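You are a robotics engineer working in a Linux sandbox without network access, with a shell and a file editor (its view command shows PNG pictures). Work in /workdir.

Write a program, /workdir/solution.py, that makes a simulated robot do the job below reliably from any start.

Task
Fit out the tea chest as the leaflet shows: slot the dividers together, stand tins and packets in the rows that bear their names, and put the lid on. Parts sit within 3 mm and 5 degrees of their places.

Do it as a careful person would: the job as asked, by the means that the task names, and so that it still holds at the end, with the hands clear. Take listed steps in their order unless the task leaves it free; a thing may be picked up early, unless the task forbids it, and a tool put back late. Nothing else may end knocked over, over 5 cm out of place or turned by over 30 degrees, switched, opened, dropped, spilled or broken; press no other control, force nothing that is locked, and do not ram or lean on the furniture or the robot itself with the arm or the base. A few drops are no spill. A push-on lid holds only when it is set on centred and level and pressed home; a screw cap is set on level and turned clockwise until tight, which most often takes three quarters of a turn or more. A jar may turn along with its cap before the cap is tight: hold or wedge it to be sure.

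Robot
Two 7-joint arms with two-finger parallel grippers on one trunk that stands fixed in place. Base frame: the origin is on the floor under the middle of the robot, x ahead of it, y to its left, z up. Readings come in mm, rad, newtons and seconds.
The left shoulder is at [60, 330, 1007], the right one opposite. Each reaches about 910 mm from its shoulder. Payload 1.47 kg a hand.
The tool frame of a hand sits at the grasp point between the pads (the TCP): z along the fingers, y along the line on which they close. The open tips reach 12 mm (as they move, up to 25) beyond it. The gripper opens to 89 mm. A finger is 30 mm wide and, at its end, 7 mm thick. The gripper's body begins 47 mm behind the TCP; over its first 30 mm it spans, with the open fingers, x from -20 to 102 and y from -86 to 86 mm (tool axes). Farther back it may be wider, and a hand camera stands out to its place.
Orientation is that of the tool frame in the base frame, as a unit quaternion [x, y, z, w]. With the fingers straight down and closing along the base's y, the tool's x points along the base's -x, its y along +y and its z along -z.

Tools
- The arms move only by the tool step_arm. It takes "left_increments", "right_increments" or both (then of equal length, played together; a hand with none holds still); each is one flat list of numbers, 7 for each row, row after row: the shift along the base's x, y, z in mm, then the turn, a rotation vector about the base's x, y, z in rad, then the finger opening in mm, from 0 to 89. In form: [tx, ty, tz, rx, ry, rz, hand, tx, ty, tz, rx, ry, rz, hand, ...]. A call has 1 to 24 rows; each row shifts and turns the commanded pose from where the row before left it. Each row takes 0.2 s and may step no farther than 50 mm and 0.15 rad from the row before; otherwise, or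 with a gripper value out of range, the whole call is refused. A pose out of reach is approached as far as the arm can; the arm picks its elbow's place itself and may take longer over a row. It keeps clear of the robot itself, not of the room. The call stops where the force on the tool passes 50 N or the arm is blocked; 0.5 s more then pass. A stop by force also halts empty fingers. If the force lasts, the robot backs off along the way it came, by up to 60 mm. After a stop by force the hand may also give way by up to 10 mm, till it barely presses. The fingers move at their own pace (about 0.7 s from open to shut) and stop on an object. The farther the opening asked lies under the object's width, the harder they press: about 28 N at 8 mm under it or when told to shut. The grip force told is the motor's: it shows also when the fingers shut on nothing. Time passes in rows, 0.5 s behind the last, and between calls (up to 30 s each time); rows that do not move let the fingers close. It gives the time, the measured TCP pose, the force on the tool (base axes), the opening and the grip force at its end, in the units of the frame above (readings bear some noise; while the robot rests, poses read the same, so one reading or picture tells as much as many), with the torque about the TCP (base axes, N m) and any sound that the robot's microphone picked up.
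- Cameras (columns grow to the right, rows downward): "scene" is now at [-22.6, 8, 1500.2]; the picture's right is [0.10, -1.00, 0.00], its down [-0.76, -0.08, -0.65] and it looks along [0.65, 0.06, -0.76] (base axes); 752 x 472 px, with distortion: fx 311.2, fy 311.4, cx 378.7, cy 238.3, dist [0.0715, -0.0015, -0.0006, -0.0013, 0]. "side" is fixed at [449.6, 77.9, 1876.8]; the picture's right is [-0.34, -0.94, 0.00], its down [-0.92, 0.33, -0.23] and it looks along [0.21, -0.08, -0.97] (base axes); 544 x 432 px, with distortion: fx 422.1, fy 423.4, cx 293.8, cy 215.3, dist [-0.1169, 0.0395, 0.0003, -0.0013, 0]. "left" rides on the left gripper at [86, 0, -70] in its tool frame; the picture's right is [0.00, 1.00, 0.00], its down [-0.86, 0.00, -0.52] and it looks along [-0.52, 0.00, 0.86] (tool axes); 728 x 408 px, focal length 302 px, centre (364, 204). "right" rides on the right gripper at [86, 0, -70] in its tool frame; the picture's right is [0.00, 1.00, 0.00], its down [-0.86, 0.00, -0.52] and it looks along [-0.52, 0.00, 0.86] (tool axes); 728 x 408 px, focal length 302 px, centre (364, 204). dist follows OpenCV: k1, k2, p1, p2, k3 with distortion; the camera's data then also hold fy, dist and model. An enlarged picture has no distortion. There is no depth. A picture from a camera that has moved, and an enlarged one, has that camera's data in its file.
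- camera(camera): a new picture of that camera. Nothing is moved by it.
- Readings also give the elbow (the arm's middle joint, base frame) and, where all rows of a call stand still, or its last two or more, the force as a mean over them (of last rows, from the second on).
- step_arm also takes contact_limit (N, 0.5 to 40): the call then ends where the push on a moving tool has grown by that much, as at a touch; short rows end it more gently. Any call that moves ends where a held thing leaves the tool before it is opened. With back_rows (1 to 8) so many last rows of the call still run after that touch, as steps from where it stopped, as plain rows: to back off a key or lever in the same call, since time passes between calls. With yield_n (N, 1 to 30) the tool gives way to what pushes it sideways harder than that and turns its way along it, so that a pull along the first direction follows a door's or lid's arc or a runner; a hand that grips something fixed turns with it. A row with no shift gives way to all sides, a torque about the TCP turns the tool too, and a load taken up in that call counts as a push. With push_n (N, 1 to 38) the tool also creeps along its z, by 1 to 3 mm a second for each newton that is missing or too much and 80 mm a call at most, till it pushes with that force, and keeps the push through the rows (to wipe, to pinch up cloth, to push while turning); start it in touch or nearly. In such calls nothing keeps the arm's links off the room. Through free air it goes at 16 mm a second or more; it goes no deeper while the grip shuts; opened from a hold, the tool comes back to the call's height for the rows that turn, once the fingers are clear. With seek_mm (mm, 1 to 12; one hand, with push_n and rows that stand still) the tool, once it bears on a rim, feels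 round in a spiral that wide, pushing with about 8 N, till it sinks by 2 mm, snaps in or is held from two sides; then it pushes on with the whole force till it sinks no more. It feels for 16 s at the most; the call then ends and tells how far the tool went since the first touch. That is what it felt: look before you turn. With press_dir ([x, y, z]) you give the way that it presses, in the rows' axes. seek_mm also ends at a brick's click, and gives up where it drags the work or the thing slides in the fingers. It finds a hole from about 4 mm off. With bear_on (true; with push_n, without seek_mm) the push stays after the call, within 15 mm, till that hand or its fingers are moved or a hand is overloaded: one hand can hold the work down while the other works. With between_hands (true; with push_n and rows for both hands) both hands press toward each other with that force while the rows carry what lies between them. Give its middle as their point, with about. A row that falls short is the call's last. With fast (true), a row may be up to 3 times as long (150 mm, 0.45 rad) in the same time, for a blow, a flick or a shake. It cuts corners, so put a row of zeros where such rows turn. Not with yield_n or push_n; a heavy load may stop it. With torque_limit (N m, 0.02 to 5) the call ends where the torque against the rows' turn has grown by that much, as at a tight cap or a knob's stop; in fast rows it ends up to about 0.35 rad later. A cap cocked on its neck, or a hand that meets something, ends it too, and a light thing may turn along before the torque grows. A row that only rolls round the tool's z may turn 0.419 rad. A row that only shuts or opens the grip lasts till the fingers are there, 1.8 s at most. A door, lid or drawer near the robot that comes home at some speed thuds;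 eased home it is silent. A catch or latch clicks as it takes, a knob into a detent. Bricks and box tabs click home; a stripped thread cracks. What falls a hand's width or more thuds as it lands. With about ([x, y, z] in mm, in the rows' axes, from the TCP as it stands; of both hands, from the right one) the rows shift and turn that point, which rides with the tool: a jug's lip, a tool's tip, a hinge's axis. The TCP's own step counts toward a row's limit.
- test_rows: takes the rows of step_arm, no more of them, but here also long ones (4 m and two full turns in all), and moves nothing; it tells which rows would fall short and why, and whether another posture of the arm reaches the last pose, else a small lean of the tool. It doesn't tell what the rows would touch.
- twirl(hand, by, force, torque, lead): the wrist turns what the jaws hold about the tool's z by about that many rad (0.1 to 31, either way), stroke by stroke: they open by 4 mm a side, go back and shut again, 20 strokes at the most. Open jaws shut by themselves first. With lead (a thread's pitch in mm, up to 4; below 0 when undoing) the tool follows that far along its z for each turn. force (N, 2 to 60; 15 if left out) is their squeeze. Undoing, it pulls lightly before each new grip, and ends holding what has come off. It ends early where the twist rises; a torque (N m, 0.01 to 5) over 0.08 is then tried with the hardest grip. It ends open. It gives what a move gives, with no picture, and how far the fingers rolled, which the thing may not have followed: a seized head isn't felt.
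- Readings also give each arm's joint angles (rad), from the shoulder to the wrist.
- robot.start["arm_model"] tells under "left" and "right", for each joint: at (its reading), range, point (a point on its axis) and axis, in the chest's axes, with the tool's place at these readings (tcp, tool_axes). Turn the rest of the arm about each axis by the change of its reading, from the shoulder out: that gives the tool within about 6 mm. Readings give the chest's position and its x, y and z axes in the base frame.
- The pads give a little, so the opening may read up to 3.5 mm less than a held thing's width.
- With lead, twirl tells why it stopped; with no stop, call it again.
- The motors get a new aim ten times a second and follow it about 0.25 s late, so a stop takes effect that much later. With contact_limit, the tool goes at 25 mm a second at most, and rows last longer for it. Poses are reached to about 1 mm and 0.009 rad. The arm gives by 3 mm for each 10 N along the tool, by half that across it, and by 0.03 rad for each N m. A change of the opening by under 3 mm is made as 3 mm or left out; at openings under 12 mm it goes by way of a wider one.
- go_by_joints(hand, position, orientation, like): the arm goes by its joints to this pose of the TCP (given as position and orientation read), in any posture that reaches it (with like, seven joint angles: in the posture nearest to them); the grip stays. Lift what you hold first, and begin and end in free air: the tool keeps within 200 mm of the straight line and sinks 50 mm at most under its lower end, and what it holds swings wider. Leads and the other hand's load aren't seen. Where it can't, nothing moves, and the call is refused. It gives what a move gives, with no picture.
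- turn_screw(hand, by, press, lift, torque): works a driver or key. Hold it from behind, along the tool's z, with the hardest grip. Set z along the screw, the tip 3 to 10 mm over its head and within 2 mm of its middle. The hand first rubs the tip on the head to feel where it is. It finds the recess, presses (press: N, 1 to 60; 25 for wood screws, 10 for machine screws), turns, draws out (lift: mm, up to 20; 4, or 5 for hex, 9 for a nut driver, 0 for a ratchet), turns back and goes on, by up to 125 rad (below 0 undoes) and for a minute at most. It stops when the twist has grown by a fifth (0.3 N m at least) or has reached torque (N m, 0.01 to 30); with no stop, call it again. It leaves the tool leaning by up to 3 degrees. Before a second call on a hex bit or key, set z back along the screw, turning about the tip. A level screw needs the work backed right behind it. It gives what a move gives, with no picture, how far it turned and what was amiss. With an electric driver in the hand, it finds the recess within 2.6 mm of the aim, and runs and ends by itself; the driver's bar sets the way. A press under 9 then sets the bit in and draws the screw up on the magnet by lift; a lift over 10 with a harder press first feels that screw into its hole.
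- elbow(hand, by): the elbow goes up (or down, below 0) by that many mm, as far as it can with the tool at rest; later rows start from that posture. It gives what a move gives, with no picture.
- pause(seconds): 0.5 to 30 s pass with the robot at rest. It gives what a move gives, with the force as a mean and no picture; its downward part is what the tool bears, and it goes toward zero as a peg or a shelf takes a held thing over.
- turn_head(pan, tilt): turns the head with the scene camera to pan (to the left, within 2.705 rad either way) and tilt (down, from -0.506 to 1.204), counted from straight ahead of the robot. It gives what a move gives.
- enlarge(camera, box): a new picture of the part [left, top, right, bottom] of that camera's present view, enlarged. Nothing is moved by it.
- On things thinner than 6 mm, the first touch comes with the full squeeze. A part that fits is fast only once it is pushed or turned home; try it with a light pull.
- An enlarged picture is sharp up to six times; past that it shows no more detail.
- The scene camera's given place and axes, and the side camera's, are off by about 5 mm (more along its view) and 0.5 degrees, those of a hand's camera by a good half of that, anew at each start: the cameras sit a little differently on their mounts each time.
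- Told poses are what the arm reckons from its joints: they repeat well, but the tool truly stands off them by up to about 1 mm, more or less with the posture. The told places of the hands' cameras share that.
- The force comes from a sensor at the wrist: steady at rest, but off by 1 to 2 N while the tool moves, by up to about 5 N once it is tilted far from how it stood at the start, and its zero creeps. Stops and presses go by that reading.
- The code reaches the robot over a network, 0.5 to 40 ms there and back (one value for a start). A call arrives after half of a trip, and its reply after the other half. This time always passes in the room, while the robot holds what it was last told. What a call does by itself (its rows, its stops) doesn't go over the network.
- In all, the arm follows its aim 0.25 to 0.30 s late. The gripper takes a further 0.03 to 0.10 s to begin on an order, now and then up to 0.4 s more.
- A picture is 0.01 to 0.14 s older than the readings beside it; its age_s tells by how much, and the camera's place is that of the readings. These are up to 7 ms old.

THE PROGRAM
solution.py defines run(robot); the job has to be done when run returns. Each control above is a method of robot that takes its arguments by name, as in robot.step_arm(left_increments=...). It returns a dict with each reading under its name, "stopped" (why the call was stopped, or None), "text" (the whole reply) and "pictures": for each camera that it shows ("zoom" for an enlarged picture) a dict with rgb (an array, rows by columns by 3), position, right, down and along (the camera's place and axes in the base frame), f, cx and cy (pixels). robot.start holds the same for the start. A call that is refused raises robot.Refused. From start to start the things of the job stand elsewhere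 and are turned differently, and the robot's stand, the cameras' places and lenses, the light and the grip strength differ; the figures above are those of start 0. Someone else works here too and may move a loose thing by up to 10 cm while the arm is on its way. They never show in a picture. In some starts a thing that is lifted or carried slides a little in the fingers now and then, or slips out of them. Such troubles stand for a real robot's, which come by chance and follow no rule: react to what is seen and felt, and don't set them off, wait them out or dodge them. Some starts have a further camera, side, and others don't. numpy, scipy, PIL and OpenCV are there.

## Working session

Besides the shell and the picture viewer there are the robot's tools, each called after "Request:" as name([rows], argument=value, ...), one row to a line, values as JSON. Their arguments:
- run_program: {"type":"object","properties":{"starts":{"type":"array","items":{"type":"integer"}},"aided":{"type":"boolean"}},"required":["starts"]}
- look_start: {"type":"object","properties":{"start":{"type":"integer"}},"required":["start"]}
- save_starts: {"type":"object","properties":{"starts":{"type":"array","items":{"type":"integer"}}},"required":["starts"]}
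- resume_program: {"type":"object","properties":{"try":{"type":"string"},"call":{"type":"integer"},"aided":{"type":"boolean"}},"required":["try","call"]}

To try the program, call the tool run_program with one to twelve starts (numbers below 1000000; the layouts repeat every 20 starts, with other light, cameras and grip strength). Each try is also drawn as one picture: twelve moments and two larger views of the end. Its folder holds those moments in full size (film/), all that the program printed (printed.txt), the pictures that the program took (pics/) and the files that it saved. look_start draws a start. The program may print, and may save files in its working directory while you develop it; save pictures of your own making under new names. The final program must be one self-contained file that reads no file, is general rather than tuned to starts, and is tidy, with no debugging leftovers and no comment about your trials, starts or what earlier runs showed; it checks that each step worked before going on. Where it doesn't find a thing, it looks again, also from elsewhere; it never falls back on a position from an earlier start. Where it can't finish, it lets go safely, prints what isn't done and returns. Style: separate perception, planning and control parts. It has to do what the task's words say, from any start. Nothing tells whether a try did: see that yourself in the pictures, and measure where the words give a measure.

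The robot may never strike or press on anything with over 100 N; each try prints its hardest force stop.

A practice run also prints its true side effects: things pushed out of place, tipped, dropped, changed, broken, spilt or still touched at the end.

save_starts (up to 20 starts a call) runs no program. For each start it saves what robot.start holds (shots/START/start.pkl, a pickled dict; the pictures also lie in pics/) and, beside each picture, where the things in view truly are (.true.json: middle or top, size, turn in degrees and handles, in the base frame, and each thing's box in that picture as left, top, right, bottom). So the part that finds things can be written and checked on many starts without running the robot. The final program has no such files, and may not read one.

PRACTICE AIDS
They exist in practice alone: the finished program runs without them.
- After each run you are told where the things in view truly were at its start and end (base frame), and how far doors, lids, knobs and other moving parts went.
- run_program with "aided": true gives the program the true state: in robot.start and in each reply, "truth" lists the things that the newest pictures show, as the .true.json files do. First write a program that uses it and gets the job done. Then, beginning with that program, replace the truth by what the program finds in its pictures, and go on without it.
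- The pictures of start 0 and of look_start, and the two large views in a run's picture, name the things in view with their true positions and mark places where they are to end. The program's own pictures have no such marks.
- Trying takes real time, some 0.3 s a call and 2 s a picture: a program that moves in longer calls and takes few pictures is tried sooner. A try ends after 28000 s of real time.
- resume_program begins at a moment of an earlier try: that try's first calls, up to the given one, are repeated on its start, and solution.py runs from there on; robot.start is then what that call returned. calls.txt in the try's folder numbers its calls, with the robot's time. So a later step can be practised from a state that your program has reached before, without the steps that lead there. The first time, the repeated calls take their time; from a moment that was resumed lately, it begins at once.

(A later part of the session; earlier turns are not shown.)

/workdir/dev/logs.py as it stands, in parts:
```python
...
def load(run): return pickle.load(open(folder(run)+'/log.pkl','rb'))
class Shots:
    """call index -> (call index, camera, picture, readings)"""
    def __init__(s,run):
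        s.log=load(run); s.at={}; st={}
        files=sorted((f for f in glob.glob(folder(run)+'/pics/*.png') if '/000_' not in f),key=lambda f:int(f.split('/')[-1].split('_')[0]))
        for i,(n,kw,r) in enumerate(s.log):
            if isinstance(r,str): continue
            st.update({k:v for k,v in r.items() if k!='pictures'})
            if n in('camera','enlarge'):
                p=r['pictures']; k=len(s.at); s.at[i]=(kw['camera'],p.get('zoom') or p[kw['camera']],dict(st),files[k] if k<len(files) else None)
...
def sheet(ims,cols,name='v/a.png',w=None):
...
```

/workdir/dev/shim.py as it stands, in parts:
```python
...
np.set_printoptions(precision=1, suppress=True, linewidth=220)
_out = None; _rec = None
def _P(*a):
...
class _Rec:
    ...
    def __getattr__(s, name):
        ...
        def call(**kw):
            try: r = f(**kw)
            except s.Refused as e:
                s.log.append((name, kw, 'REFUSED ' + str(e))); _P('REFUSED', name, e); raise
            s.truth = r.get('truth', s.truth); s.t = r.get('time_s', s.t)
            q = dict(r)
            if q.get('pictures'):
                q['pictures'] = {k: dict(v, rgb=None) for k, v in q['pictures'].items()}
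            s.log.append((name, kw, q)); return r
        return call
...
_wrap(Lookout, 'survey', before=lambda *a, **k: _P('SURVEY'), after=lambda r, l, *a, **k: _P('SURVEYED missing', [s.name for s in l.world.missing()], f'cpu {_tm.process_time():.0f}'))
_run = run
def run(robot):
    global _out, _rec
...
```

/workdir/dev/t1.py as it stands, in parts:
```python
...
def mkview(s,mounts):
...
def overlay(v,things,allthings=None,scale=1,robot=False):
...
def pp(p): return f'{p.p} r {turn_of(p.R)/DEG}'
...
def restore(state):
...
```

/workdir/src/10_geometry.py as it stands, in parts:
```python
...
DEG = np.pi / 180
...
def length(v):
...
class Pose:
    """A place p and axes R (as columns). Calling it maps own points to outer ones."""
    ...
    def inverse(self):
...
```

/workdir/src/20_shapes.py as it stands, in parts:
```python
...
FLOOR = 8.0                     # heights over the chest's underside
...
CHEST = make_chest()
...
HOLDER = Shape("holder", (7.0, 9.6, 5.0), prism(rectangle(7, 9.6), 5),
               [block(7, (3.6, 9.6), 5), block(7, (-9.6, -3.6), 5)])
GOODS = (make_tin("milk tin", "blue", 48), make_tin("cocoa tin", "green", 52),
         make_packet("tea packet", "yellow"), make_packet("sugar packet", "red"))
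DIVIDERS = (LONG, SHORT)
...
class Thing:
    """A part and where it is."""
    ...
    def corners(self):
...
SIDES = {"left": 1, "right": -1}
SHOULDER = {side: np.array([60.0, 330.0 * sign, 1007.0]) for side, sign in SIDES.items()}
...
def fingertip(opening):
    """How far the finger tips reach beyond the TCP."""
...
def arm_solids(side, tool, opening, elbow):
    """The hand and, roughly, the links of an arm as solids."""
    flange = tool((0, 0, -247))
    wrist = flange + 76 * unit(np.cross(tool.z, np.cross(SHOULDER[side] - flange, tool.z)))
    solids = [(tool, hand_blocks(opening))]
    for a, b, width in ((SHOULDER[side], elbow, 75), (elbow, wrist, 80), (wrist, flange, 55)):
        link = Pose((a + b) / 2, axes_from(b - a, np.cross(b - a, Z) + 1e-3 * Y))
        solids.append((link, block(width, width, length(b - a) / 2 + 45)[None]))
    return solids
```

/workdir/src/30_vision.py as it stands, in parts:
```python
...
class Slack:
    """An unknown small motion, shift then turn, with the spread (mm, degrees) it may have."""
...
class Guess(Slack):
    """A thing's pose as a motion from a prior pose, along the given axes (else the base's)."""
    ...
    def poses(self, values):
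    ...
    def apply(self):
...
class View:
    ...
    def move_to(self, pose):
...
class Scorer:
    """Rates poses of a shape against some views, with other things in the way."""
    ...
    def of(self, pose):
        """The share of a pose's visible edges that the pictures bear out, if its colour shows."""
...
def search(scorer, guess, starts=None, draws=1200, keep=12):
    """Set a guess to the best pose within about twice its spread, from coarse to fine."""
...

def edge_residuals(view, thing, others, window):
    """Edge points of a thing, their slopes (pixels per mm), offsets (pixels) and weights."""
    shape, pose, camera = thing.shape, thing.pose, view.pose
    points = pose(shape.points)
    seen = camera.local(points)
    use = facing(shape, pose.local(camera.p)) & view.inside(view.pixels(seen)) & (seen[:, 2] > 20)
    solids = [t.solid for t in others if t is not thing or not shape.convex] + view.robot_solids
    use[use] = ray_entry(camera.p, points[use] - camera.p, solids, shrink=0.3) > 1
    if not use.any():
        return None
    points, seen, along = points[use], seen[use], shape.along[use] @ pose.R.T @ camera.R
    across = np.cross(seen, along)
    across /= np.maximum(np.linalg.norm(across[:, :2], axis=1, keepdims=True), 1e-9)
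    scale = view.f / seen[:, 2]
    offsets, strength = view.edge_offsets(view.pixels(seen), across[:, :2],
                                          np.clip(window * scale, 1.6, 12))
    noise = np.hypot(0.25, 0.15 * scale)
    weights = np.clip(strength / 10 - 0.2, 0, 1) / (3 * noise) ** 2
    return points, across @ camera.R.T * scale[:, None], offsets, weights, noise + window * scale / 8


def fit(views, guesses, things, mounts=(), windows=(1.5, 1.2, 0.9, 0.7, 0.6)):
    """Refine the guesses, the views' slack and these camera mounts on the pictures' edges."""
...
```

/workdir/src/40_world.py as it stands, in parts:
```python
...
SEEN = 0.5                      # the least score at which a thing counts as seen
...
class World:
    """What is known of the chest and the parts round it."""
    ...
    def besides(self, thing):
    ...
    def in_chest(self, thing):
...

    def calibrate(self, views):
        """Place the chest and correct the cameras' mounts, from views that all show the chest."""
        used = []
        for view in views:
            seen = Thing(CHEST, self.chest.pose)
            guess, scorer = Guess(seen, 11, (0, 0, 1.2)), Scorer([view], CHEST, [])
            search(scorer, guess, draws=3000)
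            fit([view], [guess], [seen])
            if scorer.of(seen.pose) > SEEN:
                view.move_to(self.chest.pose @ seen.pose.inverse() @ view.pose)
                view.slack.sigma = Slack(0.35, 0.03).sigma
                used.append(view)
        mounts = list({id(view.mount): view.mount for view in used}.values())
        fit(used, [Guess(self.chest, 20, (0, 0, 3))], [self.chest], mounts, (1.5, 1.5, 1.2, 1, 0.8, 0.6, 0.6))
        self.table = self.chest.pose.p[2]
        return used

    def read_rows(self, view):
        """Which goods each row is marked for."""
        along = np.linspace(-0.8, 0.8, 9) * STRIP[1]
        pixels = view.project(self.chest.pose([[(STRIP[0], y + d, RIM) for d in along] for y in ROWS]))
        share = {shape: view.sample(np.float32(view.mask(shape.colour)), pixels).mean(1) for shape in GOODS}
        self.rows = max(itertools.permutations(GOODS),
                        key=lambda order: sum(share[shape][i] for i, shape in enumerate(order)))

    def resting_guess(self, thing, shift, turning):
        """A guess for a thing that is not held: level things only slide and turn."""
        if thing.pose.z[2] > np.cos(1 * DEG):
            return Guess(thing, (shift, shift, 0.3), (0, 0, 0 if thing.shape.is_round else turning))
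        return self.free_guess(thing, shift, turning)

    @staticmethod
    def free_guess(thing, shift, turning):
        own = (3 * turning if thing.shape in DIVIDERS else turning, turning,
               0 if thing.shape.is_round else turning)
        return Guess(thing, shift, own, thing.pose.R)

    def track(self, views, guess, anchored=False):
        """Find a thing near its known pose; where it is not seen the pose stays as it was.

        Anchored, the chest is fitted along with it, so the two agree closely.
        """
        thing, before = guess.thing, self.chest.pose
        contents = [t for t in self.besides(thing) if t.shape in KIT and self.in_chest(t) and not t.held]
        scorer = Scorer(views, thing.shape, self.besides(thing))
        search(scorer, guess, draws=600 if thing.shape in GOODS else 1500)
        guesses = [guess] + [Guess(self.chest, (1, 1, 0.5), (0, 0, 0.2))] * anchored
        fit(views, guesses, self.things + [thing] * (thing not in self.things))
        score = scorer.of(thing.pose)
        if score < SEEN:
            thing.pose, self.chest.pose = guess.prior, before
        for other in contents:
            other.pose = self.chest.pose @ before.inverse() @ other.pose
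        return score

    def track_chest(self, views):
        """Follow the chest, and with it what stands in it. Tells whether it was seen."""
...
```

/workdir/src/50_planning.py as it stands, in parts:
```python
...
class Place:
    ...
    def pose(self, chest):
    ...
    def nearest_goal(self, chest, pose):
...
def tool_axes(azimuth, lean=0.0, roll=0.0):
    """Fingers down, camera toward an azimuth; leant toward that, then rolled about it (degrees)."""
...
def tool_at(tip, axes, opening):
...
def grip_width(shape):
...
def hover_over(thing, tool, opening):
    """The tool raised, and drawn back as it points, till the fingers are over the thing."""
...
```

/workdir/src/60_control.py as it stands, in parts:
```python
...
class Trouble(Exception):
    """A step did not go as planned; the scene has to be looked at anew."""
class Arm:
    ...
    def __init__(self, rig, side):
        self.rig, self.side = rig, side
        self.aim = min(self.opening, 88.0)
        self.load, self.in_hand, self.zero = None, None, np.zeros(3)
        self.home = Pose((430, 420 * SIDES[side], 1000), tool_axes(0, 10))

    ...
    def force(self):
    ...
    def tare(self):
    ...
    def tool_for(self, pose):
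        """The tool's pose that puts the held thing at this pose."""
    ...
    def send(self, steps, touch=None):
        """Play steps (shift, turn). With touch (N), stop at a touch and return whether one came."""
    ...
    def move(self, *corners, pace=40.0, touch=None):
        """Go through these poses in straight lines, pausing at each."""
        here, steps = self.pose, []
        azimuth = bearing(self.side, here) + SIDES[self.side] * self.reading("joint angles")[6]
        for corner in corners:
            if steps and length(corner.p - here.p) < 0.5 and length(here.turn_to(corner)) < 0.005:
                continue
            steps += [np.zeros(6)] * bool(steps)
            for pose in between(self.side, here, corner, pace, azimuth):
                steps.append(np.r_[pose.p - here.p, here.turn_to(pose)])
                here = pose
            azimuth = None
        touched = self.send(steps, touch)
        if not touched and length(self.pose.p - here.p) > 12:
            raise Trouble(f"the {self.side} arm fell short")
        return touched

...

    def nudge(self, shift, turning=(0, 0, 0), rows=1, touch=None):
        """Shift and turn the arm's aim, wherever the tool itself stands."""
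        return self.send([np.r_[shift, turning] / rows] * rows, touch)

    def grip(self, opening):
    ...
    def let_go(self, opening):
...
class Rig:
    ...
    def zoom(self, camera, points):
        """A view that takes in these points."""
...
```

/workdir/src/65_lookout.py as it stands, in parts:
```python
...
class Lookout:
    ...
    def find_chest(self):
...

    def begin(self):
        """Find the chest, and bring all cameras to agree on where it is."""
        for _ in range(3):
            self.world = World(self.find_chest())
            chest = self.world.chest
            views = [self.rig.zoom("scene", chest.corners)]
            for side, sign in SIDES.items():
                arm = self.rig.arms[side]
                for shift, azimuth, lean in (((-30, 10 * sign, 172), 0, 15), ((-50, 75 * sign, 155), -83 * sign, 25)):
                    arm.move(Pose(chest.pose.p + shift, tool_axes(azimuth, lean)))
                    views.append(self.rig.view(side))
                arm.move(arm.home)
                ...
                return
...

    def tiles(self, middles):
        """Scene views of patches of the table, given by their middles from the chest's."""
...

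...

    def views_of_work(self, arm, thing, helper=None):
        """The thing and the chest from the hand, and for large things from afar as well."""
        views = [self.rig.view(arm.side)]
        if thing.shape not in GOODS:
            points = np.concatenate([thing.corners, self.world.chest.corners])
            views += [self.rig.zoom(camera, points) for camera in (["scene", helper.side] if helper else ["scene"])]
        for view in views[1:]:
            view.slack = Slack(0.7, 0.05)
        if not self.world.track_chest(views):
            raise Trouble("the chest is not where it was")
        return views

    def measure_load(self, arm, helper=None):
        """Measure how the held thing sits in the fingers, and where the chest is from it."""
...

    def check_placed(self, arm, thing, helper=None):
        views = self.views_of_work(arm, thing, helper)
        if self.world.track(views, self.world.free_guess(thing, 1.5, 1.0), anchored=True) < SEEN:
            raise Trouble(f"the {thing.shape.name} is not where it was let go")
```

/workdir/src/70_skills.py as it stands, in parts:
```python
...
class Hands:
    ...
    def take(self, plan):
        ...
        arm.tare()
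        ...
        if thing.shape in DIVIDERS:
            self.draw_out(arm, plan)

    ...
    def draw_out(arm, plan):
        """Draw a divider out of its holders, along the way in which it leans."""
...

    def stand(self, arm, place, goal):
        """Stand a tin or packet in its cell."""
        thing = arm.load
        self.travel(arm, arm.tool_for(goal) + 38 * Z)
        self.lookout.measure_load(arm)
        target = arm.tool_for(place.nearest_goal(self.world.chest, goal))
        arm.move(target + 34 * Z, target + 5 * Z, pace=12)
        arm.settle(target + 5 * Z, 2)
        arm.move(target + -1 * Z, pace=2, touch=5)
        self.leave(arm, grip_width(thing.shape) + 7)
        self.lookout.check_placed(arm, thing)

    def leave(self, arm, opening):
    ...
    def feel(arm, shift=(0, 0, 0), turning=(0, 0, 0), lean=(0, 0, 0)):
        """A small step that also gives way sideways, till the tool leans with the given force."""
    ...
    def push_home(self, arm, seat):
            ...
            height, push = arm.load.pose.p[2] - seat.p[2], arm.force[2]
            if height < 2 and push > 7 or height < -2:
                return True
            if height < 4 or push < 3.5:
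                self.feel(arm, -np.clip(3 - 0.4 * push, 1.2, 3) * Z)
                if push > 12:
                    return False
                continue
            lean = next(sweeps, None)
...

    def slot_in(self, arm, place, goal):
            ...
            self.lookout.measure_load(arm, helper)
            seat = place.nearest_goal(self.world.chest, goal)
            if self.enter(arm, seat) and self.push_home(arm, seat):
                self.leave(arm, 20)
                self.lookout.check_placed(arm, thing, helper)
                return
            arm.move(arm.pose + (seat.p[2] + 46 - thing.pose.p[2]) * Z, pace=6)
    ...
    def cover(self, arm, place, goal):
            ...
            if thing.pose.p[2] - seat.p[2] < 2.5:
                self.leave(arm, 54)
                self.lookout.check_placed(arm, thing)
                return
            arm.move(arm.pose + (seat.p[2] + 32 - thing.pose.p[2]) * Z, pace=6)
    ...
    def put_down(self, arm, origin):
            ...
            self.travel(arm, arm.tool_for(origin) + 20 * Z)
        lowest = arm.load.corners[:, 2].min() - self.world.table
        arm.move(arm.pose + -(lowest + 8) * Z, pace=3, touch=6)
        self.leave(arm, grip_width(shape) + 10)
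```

View /workdir/v/a.png

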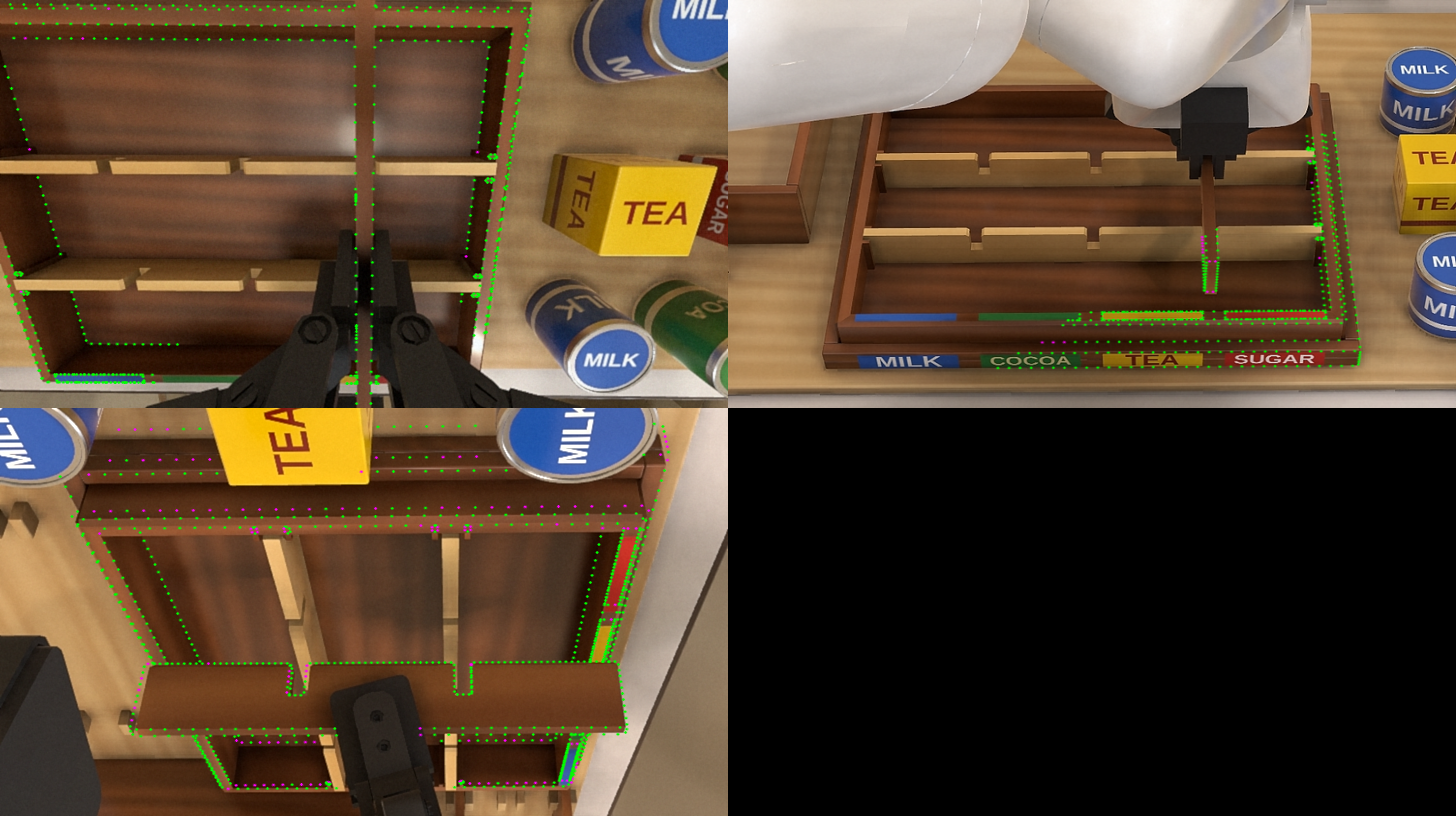

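```bash
cd /workdir && cat > /tmp/b.py <<'E'
exec(open('/workdir/dev/t1.py').read())
S=Shots('007'); W,mounts=restore(pickle.load(open('/tmp/st.pkl','rb')))
for t in W.things: print(t.shape.name,t.pose.p,end='; ')
V=[mkview(S[i],mounts) for i in(116,117,29,30,17,19)]
for v in V[1:2]:
    seen=Thing(CHEST,W.chest.pose); g=Guess(seen,5,(.3,.3,.5)); sc=Scorer([v],CHEST,W.besides(W.chest)); search(sc,g,draws=3000); fit([v],[g],W.besides(W.chest)+[seen]); print(pp(seen.pose),sc.of(seen.pose))
    v.move_to(W.chest.pose@seen.pose.inverse()@v.pose)
sheet([overlay(v,[t for t in W.things if t.shape is not HOLDER],W.things,robot=True) for v in V[:4]],2)
print(S[116][3]['left_elbow'],S[116][3]['left_joint angles'])
E
python3 /tmp/b.py
```

```text
chest [665.16  40.46 724.88]; lid [768.9  352.06 724.87]; long divider [632.6   40.33 746.98]; long divider [698.05  40.52 747.09]; short divider [630.22 345.24 738.87]; short divider [661.52 -23.07 795.31]; short divider [557.77 345.03 738.87]; milk tin [ 599.43 -160.14  748.87]; milk tin [ 684.79 -312.3   748.87]; milk tin [ 769.72 -160.1   748.87]; cocoa tin [ 599.53 -236.25  750.87]; cocoa tin [ 684.82 -388.4   750.87]; cocoa tin [ 769.87 -236.13  750.87]; tea packet [ 599.1  -311.99  749.87]; tea packet [ 769.23 -311.94  749.87]; tea packet [ 684.1  -159.94  749.87]; sugar packet [ 599.19 -388.05  749.87]; sugar packet [ 684.22 -235.91  749.87]; sugar packet [ 769.32 -388.    749.87]; holder [819.24 -61.42 729.87]; holder [819.07 141.58 729.87]; holder [859.24 141.59 729.87]; holder [859.34 -61.41 729.87]; holder [630.1  413.44 729.87]; holder [630.34 277.04 729.87]; holder [594.06 413.43 729.87]; holder [594.25 277.03 729.87]; holder [557.75 413.23 729.87]; holder [557.8  276.83 729.87]; [665.35  43.09 725.66] r [0.04 0.04 0.5 ] 0.7524147858085707
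[262.1, 192.8, 1177.9] [0.611, 0.782, -0.061, 1.412, -0.152, 0.73, 0.688]
```

View /workdir/v/a.png

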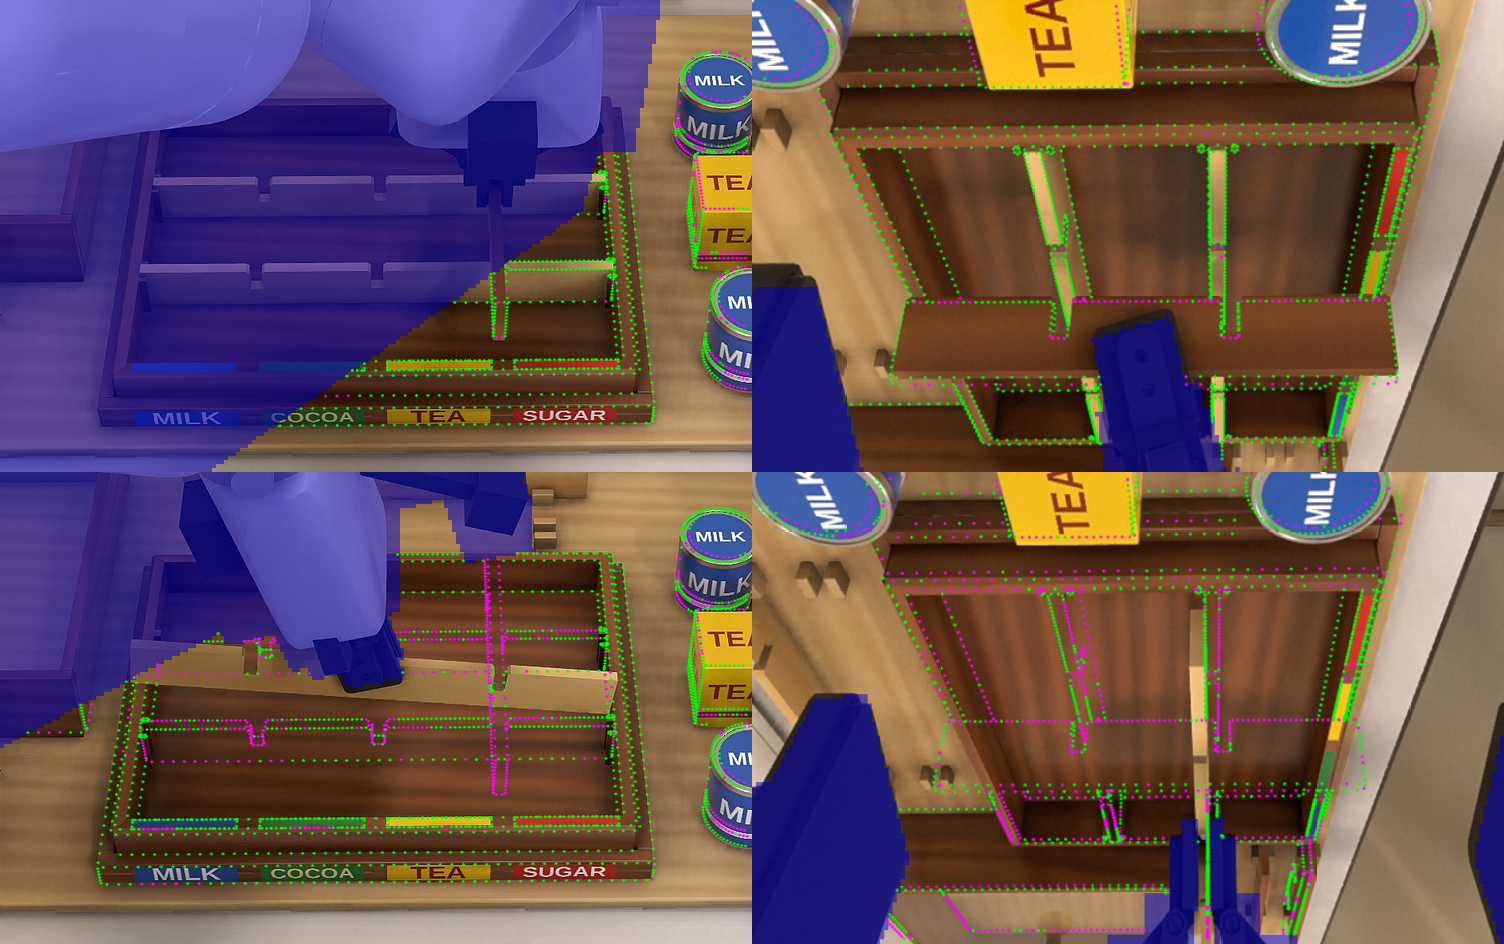

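```bash
cd /workdir && grep "track chest" runs/007_start100/notes.txt | cut -c1-80 | awk '{print $1,$5,$6,$7,$8,$10}' | tr '\n' ';'; echo; ./nt 007 206 232
```

```text
[19] 0.72 [669.2 40.1 724.8] 0.0;[30] 0.71 [665.6 39. 724.3] 0.4;[62] 0.71 [665.9 39.8 725.2] 0.4;[73] 0.69 [665.2 40.6 725.3] 0.5;[104] 0.69 [665.1 40.9 725. yaw;[117] 0.66 [665.2 40.5 724.9] 0.5;[158] 0.75 [663.9 42.1 725. yaw;[160] 0.75 [664. 41.6 725.1] 0.3;[169] 0.68 [664.3 41.3 724.9] 0.2;[206] 0.76 [662.2 43.2 724.9] -0.2;[208] 0.73 [662.2 42.8 724.6] -0.1;[217] 0.67 [662.2 42.3 725. yaw;[227] 0.68 [662.3 42.3 725.1] -0.2;[234] 0.68 [661.9 42.7 725. yaw;[242] 0.67 [661.8 42.4 725.1] -0.2;[279] 0.76 [661.2 43.6 724.9] -0.5;[281] 0.72 [661.2 43.5 724.6] -0.4;[289] 0.68 [661.5 43. 725.4] -0.5;[328] 0.75 [658.7 45.2 724.8] -1.1;[330] 0.75 [658.4 44.9 724.4] -1.0;[340] 0.67 [658.5 44.1 725.4] -1.1;[376] 0.77 [656.9 46.2 724.9] -1.5;[378] 0.72 [656.4 45.3 724.8] -1.5;[387] 0.69 [657. 45.6 725.1] -1.5;[426] 0.75 [655.7 47.5 724.9] -1.8;
[206] track chest n3 0.76 [662.2 43.2 724.9] yaw -0.2 up [-0. 0.] d [-2. 1.9 0. ] [-0. -0. -0.4] 
[206] track lid n3 0.78 [763.1 353.8 724.7] yaw -179.5 up [-0. -0.] d [0.1 -0.1 0.1] [0. -0. -0.] 
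[206] track long d n3 0.69 [629.5 43.5 747.3] yaw 89.9 up [-2.9 -0.1] d [-0.3 -0.1 0.2] [-0.7 0. 0. ] | [-0.5 -0.5 2.7] yaw -90.0 tilt 0
[206] track long d n3 0.76 [694.7 43.6 748. ] yaw -88.8 up [-2.3 -1.3] d [-0.1 -0.3 0.3] [-0.2 0.4 0.6] | [0.3 -0.6 2. ] yaw -90.0 tilt 0
[206] track short n3 0.70 [623.9 345.9 738.8] yaw -89.7 up [-0. -0.] d [0. -0.1 0. ] [0. -0. -0.1] | no truth near
[206] track short n3 0.77 [657.4 -22.8 750. ] yaw -179.8 up [-0. 0.5] d [-0.3 -1.4 -0. ] [-0. -0. 0.3] | [4.6 -0.2 0. ] yaw -180.0 tilt 1
[206] track short n3 0.65 [551.9 345.3 738.7] yaw -89.5 up [-0. 0.] d [0.3 -0. -0. ] [0. -0. 0.] | [0.1 -0.3 3.3] yaw -90.0 tilt 0
[206] track milk t n3 0.85 [597.1 -159.6 748.9] yaw -0.0 up [-0. 0.] d [0.1 -0. 0. ] [-0. -0. 0.] | [-1.1 -0.4 3.1] yaw -90.0 tilt 0
[206] track milk t n3 0.80 [683.8 -311.2 748.8] yaw -0.0 up [0. 0.] d [0.2 -0. 0. ] [-0. 0. -0.] | [-0.8 0.2 3.2] yaw -90.0 tilt 0
[206] track milk t n3 0.84 [767.5 -158.3 748.7] yaw -0.0 up [0. 0.] d [0.2 -0. -0.1] [-0. 0. -0.] | [-1.5 0.3 3.3] yaw -90.0 tilt 0
[206] track cocoa n3 0.83 [597.8 -235.8 750.9] yaw -0.0 up [-0. 0.] d [0.2 -0. 0. ] [-0. -0. -0.] | [-0.8 -0.2 3.1] yaw -90.0 tilt 0
[206] track cocoa n3 0.81 [684.4 -387.3 750.8] yaw 0.0 up [0. 0.] d [0.2 -0.1 -0. ] [-0. 0. 0.] | [-1.4 0.3 3.2] yaw -90.0 tilt 0
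[206] track cocoa n3 0.85 [768.3 -234.3 750.7] yaw 0.0 up [0. 0.] d [0.3 -0. -0. ] [-0. 0. 0.] | [-1.3 0.3 3.3] yaw -90.0 tilt 0
[206] track tea pa n3 0.86 [598. -311.5 749.9] yaw 0.6 up [-0. 0.] d [0.2 -0. 0.1] [-0. -0. 0.] | [-0. -0.5 3.1] yaw -90.0 tilt 0
[206] track tea pa n3 0.80 [768.2 -310.1 749.9] yaw 0.5 up [-0. -0.] d [0.2 -0. 0.1] [-0. -0. 0.] | [-0.2 0.1 3.1] yaw -90.0 tilt 0
[206] track tea pa n3 0.70 [681.6 -158.7 750. ] yaw 0.5 up [-0. -0.] d [0.1 -0. 0.1] [0. -0. 0.1] | [-0.6 -0.3 3. ] yaw -90.0 tilt 0
[206] track sugar n3 0.87 [598.7 -387.6 749.9] yaw 0.6 up [-0. -0.] d [0.2 -0. 0. ] [0. -0. 0.] | [-0.7 -0.4 3.1] yaw -90.0 tilt 0
[206] track sugar n3 0.79 [682.5 -234.8 749.9] yaw 0.4 up [-0. -0.] d [0.2 -0. 0. ] [0. -0. 0.] | [-0.5 -0.2 3.1] yaw -90.0 tilt 0
[206] track sugar n3 0.81 [768.9 -386.2 749.9] yaw 0.3 up [-0. -0.] d [0.2 -0.1 0. ] [0. -0. 0.1] | [-0.9 0.2 3.1] yaw -90.0 tilt 0
[206] SURVEYED missing [] cpu 33
[206] FILL short divider [0. -66. 22.] cpu 33
[207] l t271 n19 [214.6 -443. -200. ] -> [646.5 -22.3 801.3] F [-0.2 -0.3 -0.5] op 22.0 
[208] track chest n1 0.73 [662.2 42.8 724.6] yaw -0.1 up [-0. 0.] d [-0. -0.4 -0.3] [0. 0. 0.1] 
[208] track short n1 0.77 [656. -23.3 749.7] yaw -179.7 up [-0. 0.5] d [-1.5 -0.1 0. ] [0. 0. 0.1] | [6. 0.3 0.3] yaw -180.0 tilt 1
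[208] approach True
[209] l t272 n1 [-1.8 -0.7 -1.3] -> [644.1 -23.5 799.8] F [-0.3 -0.1 -0.1] op 22.0 
[210] l t274 n5 [5.4 0.4 -24.1] -> [649.7 -22.7 775.2] F [-0.5 -0.2 -0.2] op 22.0 
[211] l t276 n1 [0. 0. 0.] -> [649.1 -23. 775.1] F [0.1 -0.2 -0.2] op 6.0 
[212] l t278 n10 [0. 0. 20.] -> [649.1 -22.6 795.8] F [0.2 -0.1 -0.2] op 6.0 [656. -22.9 770.4] yaw -179.7 up [-0. 0.5] | [6. -0.1 0.6] yaw -180.0 tilt 0
[212] take None
[213] r t282 n18 [201.7 171.7 -86. ] -> [631.3 -247.5 914. ] F [-0.9 0. -0.1] op 88.8 
[214] l t284 n3 [6.1 -0. 22.6] -> [655.4 -22.7 817.7] F [0.2 0.2 0. ] op 6.0 [662.1 -22.9 792.3] yaw 179.8 up [0.2 0.1] | [5.9 -0.1 0.7] yaw 180.0 tilt 0
[217] track chest n3 0.67 [662.2 42.3 725. ] yaw -0.2 up [-0. 0.] d [0. -0.5 0.4] [-0. -0. -0.1] 
[217] track short n3 0.58 [661.3 -22.8 792.4] yaw 179.9 up [0.2 -1.6] d [-0.8 0.1 -0.3] [1.6 0.1 0.3] | [6.7 -0.2 0.6] yaw 180.0 tilt 0
[218] l t286 n2 [1.1 -0.3 -9.4] -> [657. -22.5 808.5] F [0.6 0.3 -0.3] op 6.0 [661.7 -23.2 782.9] yaw 179.7 up [2.9 -0.1] | [7.3 0.2 0.1] yaw 180.0 tilt 3
[219] l t286 n1 [-0.5 -0.5 -0.2] -> [655.7 -23.2 809. ] F [0.3 0.1 -0.1] op 6.0 [660.4 -23.9 783.4] yaw 179.7 up [2.9 -0.1] | [6.6 -0.1 0.6] yaw 180.0 tilt 3
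[220] l t287 n1 [0.8 0.2 -0.7] -> [656.4 -23.3 807.6] F [0.2 -0.2 -0.2] op 6.0 [661.3 -24.2 782.1] yaw 179.7 up [2.4 0.4] | [6.7 0.2 -0.1] yaw 180.0 tilt 3
[221] l t288 n1 [0.1 0.3 0.7] -> [656.8 -23.1 808.4] F [0.1 0.2 -0.1] op 6.0 [661.5 -23.8 782.8] yaw 179.7 up [2.8 -0.1] | [6.5 -0.2 0.2] yaw 180.0 tilt 3
[222] l t289 n2 [0. 0. -3.3] -> [656.9 -23.2 805.7] F [0.5 -0.2 0.7] op 6.0 [661.7 -23.9 780.1] yaw 179.7 up [2.7 -0.1] | [7.3 -0.1 -0.1] yaw 180.0 tilt 3
[223] l t290 n2 [0. 0. -3.3] -> [657.4 -23.4 804. ] F [-0.2 -0.1 3. ] op 6.0 [662.3 -24.2 778.5] yaw 179.7 up [2.5 0. ] | [6.7 0.2 0.5] yaw 180.0 tilt 2
[223] enter False
[224] l t291 n3 [0. 0. 14.6] -> [656.6 -22.9 816.1] F [0.3 0. -0.3] op 6.0 [661.2 -23.6 790.5] yaw 179.7 up [3.1 -0.1] | [6.8 0.6 0.5] yaw 180.0 tilt 3
[227] track chest n3 0.68 [662.3 42.3 725.1] yaw -0.2 up [-0. 0.] d [0. 0.1 0.1] [0. -0. 0.] 
[227] track short n3 0.60 [662.4 -23.7 790.8] yaw 179.8 up [2.5 -0.1] d [1.2 0. -0. ] [-0. 0.5 -0.1] | [5.6 0.7 0.2] yaw 180.0 tilt 3
[228] l t293 n1 [-1.1 -0. -7.9] -> [655.9 -22.9 808. ] F [0. -0.1 -0.2] op 6.0 [661.7 -23.7 782.7] yaw 179.8 up [2.5 -0.1] | [5.3 -0.3 0.3] yaw 180.0 tilt 3
[229] l t294 n2 [0. 0. -3.3] -> [655.9 -22.9 805.1] F [0.2 0. 0.5] op 6.0 [661.7 -23.7 779.8] yaw 179.8 up [2.5 -0.1] | [6.3 0.7 0.2] yaw 180.0 tilt 3
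[230] l t294 n2 [0. 0. -3.3] -> [656.4 -23.4 804.6] F [-0.3 0.3 2.8] op 6.0 [662.3 -24.2 779.3] yaw 179.8 up [2.4 -0.1] | [5.7 0.2 -0.3] yaw 180.0 tilt 2
[230] enter False
[231] l t296 n3 [0. 0. 13.8] -> [655.4 -23.2 815.4] F [0.2 -0.1 -0.2] op 6.0 [661. -24. 790.] yaw 179.9 up [3.1 -0.1] | [6. -0. -0.] yaw 180.0 tilt 3
```

```bash
cd /workdir && cat > dev/ed.py <<'E'
def sub(path, old, new, count=1):
    p='/workdir/src/'+path; import glob; p=glob.glob(p+'*')[0]; s=open(p).read()
    assert s.count(old)>=1, ('missing', old[:70]); assert count!=1 or s.count(old)==1, ('many', old[:70])
    open(p,'w').write(s.replace(old,new))
def cut(path, start, end, new):
    import glob; p=glob.glob('/workdir/src/'+path+'*')[0]; s=open(p).read()
    a=s.index(start); b=s.index(end,a) if end else len(s); open(p,'w').write(s[:a]+new+s[b:])
E
python3 - <<'E'
import sys; sys.path.insert(0,'/workdir/dev')
from ed import *
sub('20','((SHOULDER[side], elbow, 75), (elbow, wrist, 80), (wrist, flange, 55))','((SHOULDER[side], elbow, 55), (elbow, wrist, 58), (wrist, flange, 48))')
sub('20','length(b - a) / 2 + 45','length(b - a) / 2 + 35')
cut('40','    def calibrate','    def read_rows','''    def register(self, view, spread):
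        """Move a view's camera so that it sees the chest where it is known to be, if it sees it."""
        seen, others = Thing(CHEST, self.chest.pose), self.besides(self.chest)
        guess, scorer = Guess(seen, spread, (0, 0, spread / 9)), Scorer([view], CHEST, others)
        search(scorer, guess, draws=int(300 * spread))
        fit([view], [guess], others + [seen])
        view.move_to(self.chest.pose @ seen.pose.inverse() @ view.pose)
        return scorer.of(seen.pose) > SEEN

    def calibrate(self, views):
        """Place the chest on the table and correct the cameras' mounts. Gives the views used."""
        self.chest.pose.p[2] = self.table
        used = [view for view in views if self.register(view, 11)]
        for view in used:
            view.slack.sigma = Slack(0.35, 0.04).sigma
        mounts = list({id(view.mount): view.mount for view in used}.values())
        fit(used, [Guess(self.chest, (20, 20, 0.05), (0, 0, 3))], [self.chest], mounts,
            (1.5, 1.5, 1.2, 1, 0.8, 0.6, 0.6))
        return used

''')
sub('40','''        if thing.pose.z[2] > np.cos(1 * DEG):
''','''        if thing.shape in DIVIDERS and self.in_chest(thing):
            return Guess(thing, (0.4, 0.6, shift), (2, turning, 0.3), thing.pose.R)
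        if thing.pose.z[2] > np.cos(1 * DEG):
''')
sub('40','''        fit(views, guesses, self.things + [thing] * (thing not in self.things))
''','''        things = self.things + [thing] * (thing not in self.things)
        fit(views, guesses, things)
        if thing.shape in DIVIDERS and slide_along(scorer, guess):
            fit(views, guesses, things)
''')
sub('30','''def edge_residuals(''','''def slide_along(scorer, guess):
    """Move a long thing lengthwise to where it fits best. Tells whether that is elsewhere."""
    values = np.tile(guess.value, (81, 1))
    slides = np.linspace(-20, 20, 81)
    values[:, :3] += np.outer(slides, guess.thing.pose.x @ guess.axes)
    best = np.argmax(scorer(*guess.poses(values), 1.0, 900) - 0.012 * (abs(slides) > 1))
    if abs(slides[best]) > 1:
        guess.value = values[best]
        guess.apply()
    return abs(slides[best]) > 1


def edge_residuals(''')
# control
sub('60','''        self.load, self.in_hand, self.zero = None, None, np.zeros(3)
''','''        self.load = self.in_hand = None
        self.zero = np.zeros(3)         # the force reading with nothing touched
        self.lead = np.zeros(3)         # how far nudges have put the aim ahead of the tool
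''')
sub('60','''            azimuth = None
        touched''','''            azimuth = None
        steps[0][:3] -= self.lead
        self.lead = np.zeros(3)
        touched''')
sub('60','''    def nudge(self, shift, turning=(0, 0, 0), rows=1, touch=None):
        """Shift and turn the arm's aim, wherever the tool itself stands."""
        return self.send([np.r_[shift, turning] / rows] * rows, touch)
''','''    def nudge(self, shift, turning=(0, 0, 0), rows=1):
        """Shift and turn the arm's aim, wherever the tool itself stands."""
        aim = self.pose.p + self.lead + shift
        self.send([np.r_[shift, turning] / rows] * rows)
        self.lead = aim - self.pose.p

    def touch_down(self, depth):
        """Lower the tool till it bears lightly on something, and tell whether it does."""
        self.tare()
        lowest = self.pose + -depth * Z
        for _ in range(4):
            self.move(lowest, pace=2.5, touch=5)
            self.nudge(-2 * Z)
            if self.force[2] > 2:
                return True
        return False
''')
# lookout
cut('65','    def begin(self)','    def tiles','''    def feel_table(self, arm):
        """The height of the table, from a light touch on the floor of the chest."""
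        chest, start = self.world.chest.pose, arm.pose
        arm.aim = 0.0
        arm.move(tool_at(chest.p + (FLOOR + 22) * Z, tool_axes(0), 0))
        if arm.touch_down(42):
            self.world.table = arm.pose((0, 0, fingertip(arm.opening)))[2] - FLOOR
        arm.move(start)

    def begin(self):
        """Find the chest, and bring all cameras to agree on where it is."""
        for _ in range(3):
            self.world = World(self.find_chest())
            chest = self.world.chest
            views = [self.rig.zoom("scene", chest.corners)]
            for side, sign in SIDES.items():
                arm = self.rig.arms[side]
                arm.move(Pose(chest.pose.p + (-30, 10 * sign, 172), tool_axes(0, 15)))
                views.append(self.rig.view(side))
                if side == "left":
                    self.feel_table(arm)
                arm.move(Pose(chest.pose.p + (-50, 75 * sign, 155), tool_axes(-83 * sign, 25)))
                views.append(self.rig.view(side))
                arm.move(arm.home)
            if len({id(view.mount) for view in self.world.calibrate(views)}) == len(self.rig.mounts):
                self.world.read_rows(views[0])
                return
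        raise Trouble("the cameras do not agree on the chest")

''')
cut('65','    def views_of_work','    def measure_load','''    def views_of_work(self, arm, thing, helper=None):
        """The thing and the chest from the hand, and for large things from afar as well."""
        world, views = self.world, [self.rig.view(arm.side)]
        if not world.track_chest(views):
            raise Trouble("the chest is not where it was")
        for camera in [] if thing.shape in GOODS else ["scene", helper.side] if helper else ["scene"]:
            view = self.rig.zoom(camera, np.concatenate([thing.corners, world.chest.corners]))
            if world.register(view, 2.5):
                view.slack.sigma = Slack(1.2, 0.08).sigma
                views.append(view)
        return views

''')
sub('65','''        if self.world.track(views, self.world.free_guess(thing, 1.5, 1.0), anchored=True) < SEEN:''','''        if self.world.track(views, self.world.resting_guess(thing, 1.5, 1.5), anchored=True) < SEEN:''')
# skills
cut('70','    @staticmethod\n    def draw_out','    def stand','''    def draw_out(self, arm):
        """Draw a divider out of its holders, giving way to them."""
        start = arm.pose.p[2]
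        for _ in range(16):
            self.feel(arm, (1.5 if arm.force[2] < -1.5 else 4) * Z)
            if arm.pose.p[2] - start > 13:
                return
            if arm.force[2] < -14:
                break
        arm.nudge(-arm.lead)
        self.leave(arm, 20)
        raise Trouble("the divider is stuck")

''')
sub('70','self.draw_out(arm, plan)','self.draw_out(arm)')
sub('70','''            if height < 2 and push > 7 or height < -2:
                return True
            if height < 4 or push < 3.5:''','''            if height < 5 and push > 8:
                return True
            if height < 5 or push < 3.5:''')
sub('70','''                if push > 12:
                    return False
                continue''','''                continue''')
sub('70','''        thing = arm.load
        arm.let_go(opening)
        arm.move(hover_over(thing, arm.pose, round(opening)) + 4 * Z, pace=15)''','''        thing = arm.load
        arm.let_go(opening)
        arm.move(hover_over(thing, arm.pose, round(opening)) + 4 * Z, pace=12)''')
sub('70','''                self.leave(arm, 20)
                self.lookout.check_placed(arm, thing, helper)''','''                self.leave(arm, 20)
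                thing.pose = seat
                self.lookout.check_placed(arm, thing, helper)''')
sub('70','''                self.leave(arm, 54)
''','''                self.leave(arm, 54)
                thing.pose = seat
''')
sub('70','''        self.leave(arm, grip_width(thing.shape) + 7)
''','''        self.leave(arm, grip_width(thing.shape) + 7)
        thing.pose = seat
''')
sub('70','''        target = arm.tool_for(place.nearest_goal(self.world.chest, goal))
''','''        seat = place.nearest_goal(self.world.chest, goal)
        target = arm.tool_for(seat)
''')
sub('70','''        lowest = arm.load.corners[:, 2].min() - self.world.table
        arm.move(arm.pose + -(lowest + 8) * Z, pace=3, touch=6)
''','''        arm.touch_down(arm.load.corners[:, 2].min() - self.world.table + 8)
''')
E
python3 - <<'E'
s=open('/workdir/dev/shim.py').read()
s=s.replace("""            s.log.append((name, kw, q)); return r""","""                if _job and _job.lookout.world:
                    w = _job.lookout.world
                    q['state'] = dict(things=[(t.shape.name, t.pose.p.copy(), t.pose.R.copy(), t.held) for t in w.things], mounts={k: m.value.copy() for k, m in _job.rig.mounts.items()}, table=w.table)
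            s.log.append((name, kw, q)); return r""")
s=s.replace("_out = None; _rec = None","_out = None; _rec = None; _job = None")
s=s.replace("_run = run\n","def _setjob(r, j, robot):\n    global _job; _job = j\n_wrap(Job, '__init__', after=_setjob)\n_run = run\n")
open('/workdir/dev/shim.py','w').write(s)
E
./mk
```

```text
1753 solution.py
```

Request:
run_program(starts=[100,101], aided=true)

```text
start 100: the program ran to its end; ended at 99 s after 56 calls; force stops 0; side effects: none; picture: runs/008_start100/film.png
truly, at the start (base frame, mm): milk tin middle [769.0, -160.0, 752.0], turned -90.0 degrees; milk tin middle [684.0, -312.0, 752.0], turned -90.0 degrees; milk tin middle [599.0, -160.0, 752.0], turned -90.0 degrees; cocoa tin middle [769.0, -236.0, 754.0], turned -90.0 degrees; cocoa tin middle [684.0, -388.0, 754.0], turned -90.0 degrees; cocoa tin middle [599.0, -236.0, 754.0], turned -90.0 degrees; tea packet middle [769.0, -312.0, 753.0], turned -90.0 degrees; tea packet middle [684.0, -160.0, 753.0], turned -90.0 degrees; tea packet middle [599.0, -312.0, 753.0], turned -90.0 degrees; sugar packet middle [769.0, -388.0, 753.0], turned -90.0 degrees; sugar packet middle [684.0, -236.0, 753.0], turned -90.0 degrees; sugar packet middle [599.0, -388.0, 753.0], turned -90.0 degrees; long divider middle [819.0, 40.0, 742.0], turned -90.0 degrees; long divider middle [859.0, 40.0, 742.0], turned -90.0 degrees; short divider middle [558.0, 345.0, 742.0], turned -90.0 degrees; short divider middle [594.0, 345.0, 742.0], turned -90.0 degrees
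truly, at the end (base frame, mm): milk tin middle [769.0, -160.0, 752.0], turned -90.0 degrees; milk tin middle [684.0, -312.0, 752.0], turned -90.0 degrees; milk tin middle [599.0, -160.0, 752.0], turned -90.0 degrees; cocoa tin middle [769.0, -236.0, 754.0], turned -90.0 degrees; cocoa tin middle [684.0, -388.0, 754.0], turned -90.0 degrees; cocoa tin middle [599.0, -236.0, 754.0], turned -90.0 degrees; tea packet middle [769.0, -312.0, 753.0], turned -90.0 degrees; tea packet middle [684.0, -160.0, 753.0], turned -90.0 degrees; tea packet middle [599.0, -312.0, 753.0], turned -90.0 degrees; sugar packet middle [769.0, -388.0, 753.0], turned -90.0 degrees; sugar packet middle [684.0, -236.0, 753.0], turned -90.0 degrees; sugar packet middle [599.0, -388.0, 753.0], turned -90.0 degrees; long divider middle [819.0, 40.0, 742.0], turned -90.0 degrees; long divider middle [859.0, 40.0, 742.0], turned -90.0 degrees; short divider middle [558.0, 345.0, 742.0], turned -90.0 degrees; short divider middle [594.0, 345.0, 742.0], turned -90.0 degrees
Stopped: the cameras do not agree on the chest.
Not done: everything.
calls 57 pics 21 cpu 6 sim 99.1

start 101: the program ran to its end; ended at 90 s after 56 calls; force stops 0; side effects: none; picture: runs/008_start101/film.png
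truly, at the start (base frame, mm): milk tin middle [769.0, -160.0, 752.0], turned -90.0 degrees; milk tin middle [684.0, -312.0, 752.0], turned -90.0 degrees; milk tin middle [599.0, -160.0, 752.0], turned -90.0 degrees; cocoa tin middle [769.0, -236.0, 754.0], turned -90.0 degrees; cocoa tin middle [684.0, -388.0, 754.0], turned -90.0 degrees; cocoa tin middle [599.0, -236.0, 754.0], turned -90.0 degrees; tea packet middle [769.0, -312.0, 753.0], turned -90.0 degrees; tea packet middle [684.0, -160.0, 753.0], turned -90.0 degrees; tea packet middle [599.0, -312.0, 753.0], turned -90.0 degrees; sugar packet middle [769.0, -388.0, 753.0], turned -90.0 degrees; sugar packet middle [684.0, -236.0, 753.0], turned -90.0 degrees; sugar packet middle [599.0, -388.0, 753.0], turned -90.0 degrees; long divider middle [819.0, 40.0, 742.0], turned -90.0 degrees; long divider middle [859.0, 40.0, 742.0], turned -90.0 degrees; short divider middle [558.0, 345.0, 742.0], turned -90.0 degrees; short divider middle [594.0, 345.0, 742.0], turned -90.0 degrees
truly, at the end (base frame, mm): milk tin middle [769.0, -160.0, 752.0], turned -90.0 degrees; milk tin middle [684.0, -312.0, 752.0], turned -90.0 degrees; milk tin middle [599.0, -160.0, 752.0], turned -90.0 degrees; cocoa tin middle [769.0, -236.0, 754.0], turned -90.0 degrees; cocoa tin middle [684.0, -388.0, 754.0], turned -90.0 degrees; cocoa tin middle [599.0, -236.0, 754.0], turned -90.0 degrees; tea packet middle [769.0, -312.0, 753.0], turned -90.0 degrees; tea packet middle [684.0, -160.0, 753.0], turned -90.0 degrees; tea packet middle [599.0, -312.0, 753.0], turned -90.0 degrees; sugar packet middle [769.0, -388.0, 753.0], turned -90.0 degrees; sugar packet middle [684.0, -236.0, 753.0], turned -90.0 degrees; sugar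 packet middle [599.0, -388.0, 753.0], turned -90.0 degrees; long divider middle [819.0, 40.0, 742.0], turned -90.0 degrees; long divider middle [859.0, 40.0, 742.0], turned -90.0 degrees; short divider middle [558.0, 345.0, 742.0], turned -90.0 degrees; short divider middle [594.0, 345.0, 742.0], turned -90.0 degrees
Stopped: the cameras do not agree on the chest.
Not done: everything.
calls 57 pics 21 cpu 6 sim 89.7
```

```bash
cd /workdir && ./nt 008_start100 0 22;  ./nt 008_start101 0 22
```

```text
[7] l t12 n11 [204.1 -367.8 -104.7] -> [634.7 51.6 895.4] F [-0.1 0.1 0.5] op 88.8 
[9] l t14 n4 [29.7 -9.1 -117.3] -> [664.7 43.4 779.5] F [0.2 0. 0. ] op 0.0 
[10] l t17 n17 [0. 0. -42.] -> [665.1 43.1 760.8] F [-0.3 0.5 0.6] op 0.0 TOUCH 
[11] l t18 n1 [0. 0. -2.] -> [665.2 43. 760.8] F [-1.4 0.6 3.1] op 0.0 
[12] l t19 n4 [-30.4 8.5 136.6] -> [633. 51.9 893.9] F [-0.1 0.3 -0.2] op 0.0 
[13] l t22 n12 [-18.6 65.6 -15.2] -> [616.2 117.6 879.4] F [0.6 0.2 0. ] op 0.0 
[15] l t26 n12 [-186.2 302.4 120.6] -> [430.2 419.7 998.7] F [-0.2 0.2 0.2] op 0.0 
[16] r t30 n13 [204.6 452.5 -103.7] -> [634.6 31.6 895.9] F [0.2 0.5 -0.6] op 88.8 
[18] r t33 n12 [-20.2 -64.1 -17.2] -> [613.9 -31.4 879.8] F [-0.4 0.2 -0.3] op 88.8 
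[20] r t37 n12 [-183.9 -388.6 120.2] -> [430.2 -419.8 998.6] F [-0.1 0.6 -0.2] op 88.8 
[20] calibrate 0 [664.4 42.5 728.4] yaw 0.2 up [0. 0.] [(array([0., 0., 0.]), array([0., 0., 0.])), (array([0., 0., 0.]), array([0., 0., 0.])), (array([0., 0., 0.]), array([0., 0., 0.]))]
[7] l t12 n12 [214.5 -378.7 -105.9] -> [645.3 40.9 894.4] F [0.5 0.3 0.4] op 88.9 
[9] l t13 n4 [29.3 -9.5 -118. ] -> [673.6 30.7 776.1] F [0. 0. -0.5] op 0.0 
[10] l t15 n17 [0. 0. -42.] -> [674.1 31. 760.8] F [-0.3 0.5 1.3] op 0.0 TOUCH 
[11] l t16 n1 [0. 0. -2.] -> [674.2 30.9 760.8] F [-1.4 0.9 3.7] op 0.0 
[12] l t18 n4 [-28.8 9.9 135.6] -> [645.7 41.3 894.7] F [0.2 0.4 1.3] op 0.0 
[13] l t21 n12 [-21.1 65.1 -17.7] -> [623.7 105.6 876.2] F [-0.1 -0.1 0.9] op 0.0 
[15] l t24 n12 [-193.7 314.4 123.8] -> [429.6 419.3 1000. ] F [0.2 -0.2 0.7] op 0.0 
[16] r t27 n13 [214.5 441.6 -105.9] -> [645. 21.5 895.6] F [0.1 -0.3 0.3] op 88.9 
[18] r t30 n12 [-20.4 -65.1 -18.6] -> [624.6 -42.7 875.6] F [0.1 0. 0. ] op 88.9 
[20] r t33 n12 [-194.6 -377.3 124.4] -> [429.5 -420.1 1000.4] F [0.2 -0.3 0. ] op 88.9 
[20] calibrate 0 [674.6 31.4 728.4] yaw 0.5 up [0. 0.] [(array([0., 0., 0.]), array([0., 0., 0.])), (array([0., 0., 0.]), array([0., 0., 0.])), (array([0., 0., 0.]), array([0., 0., 0.]))]
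```

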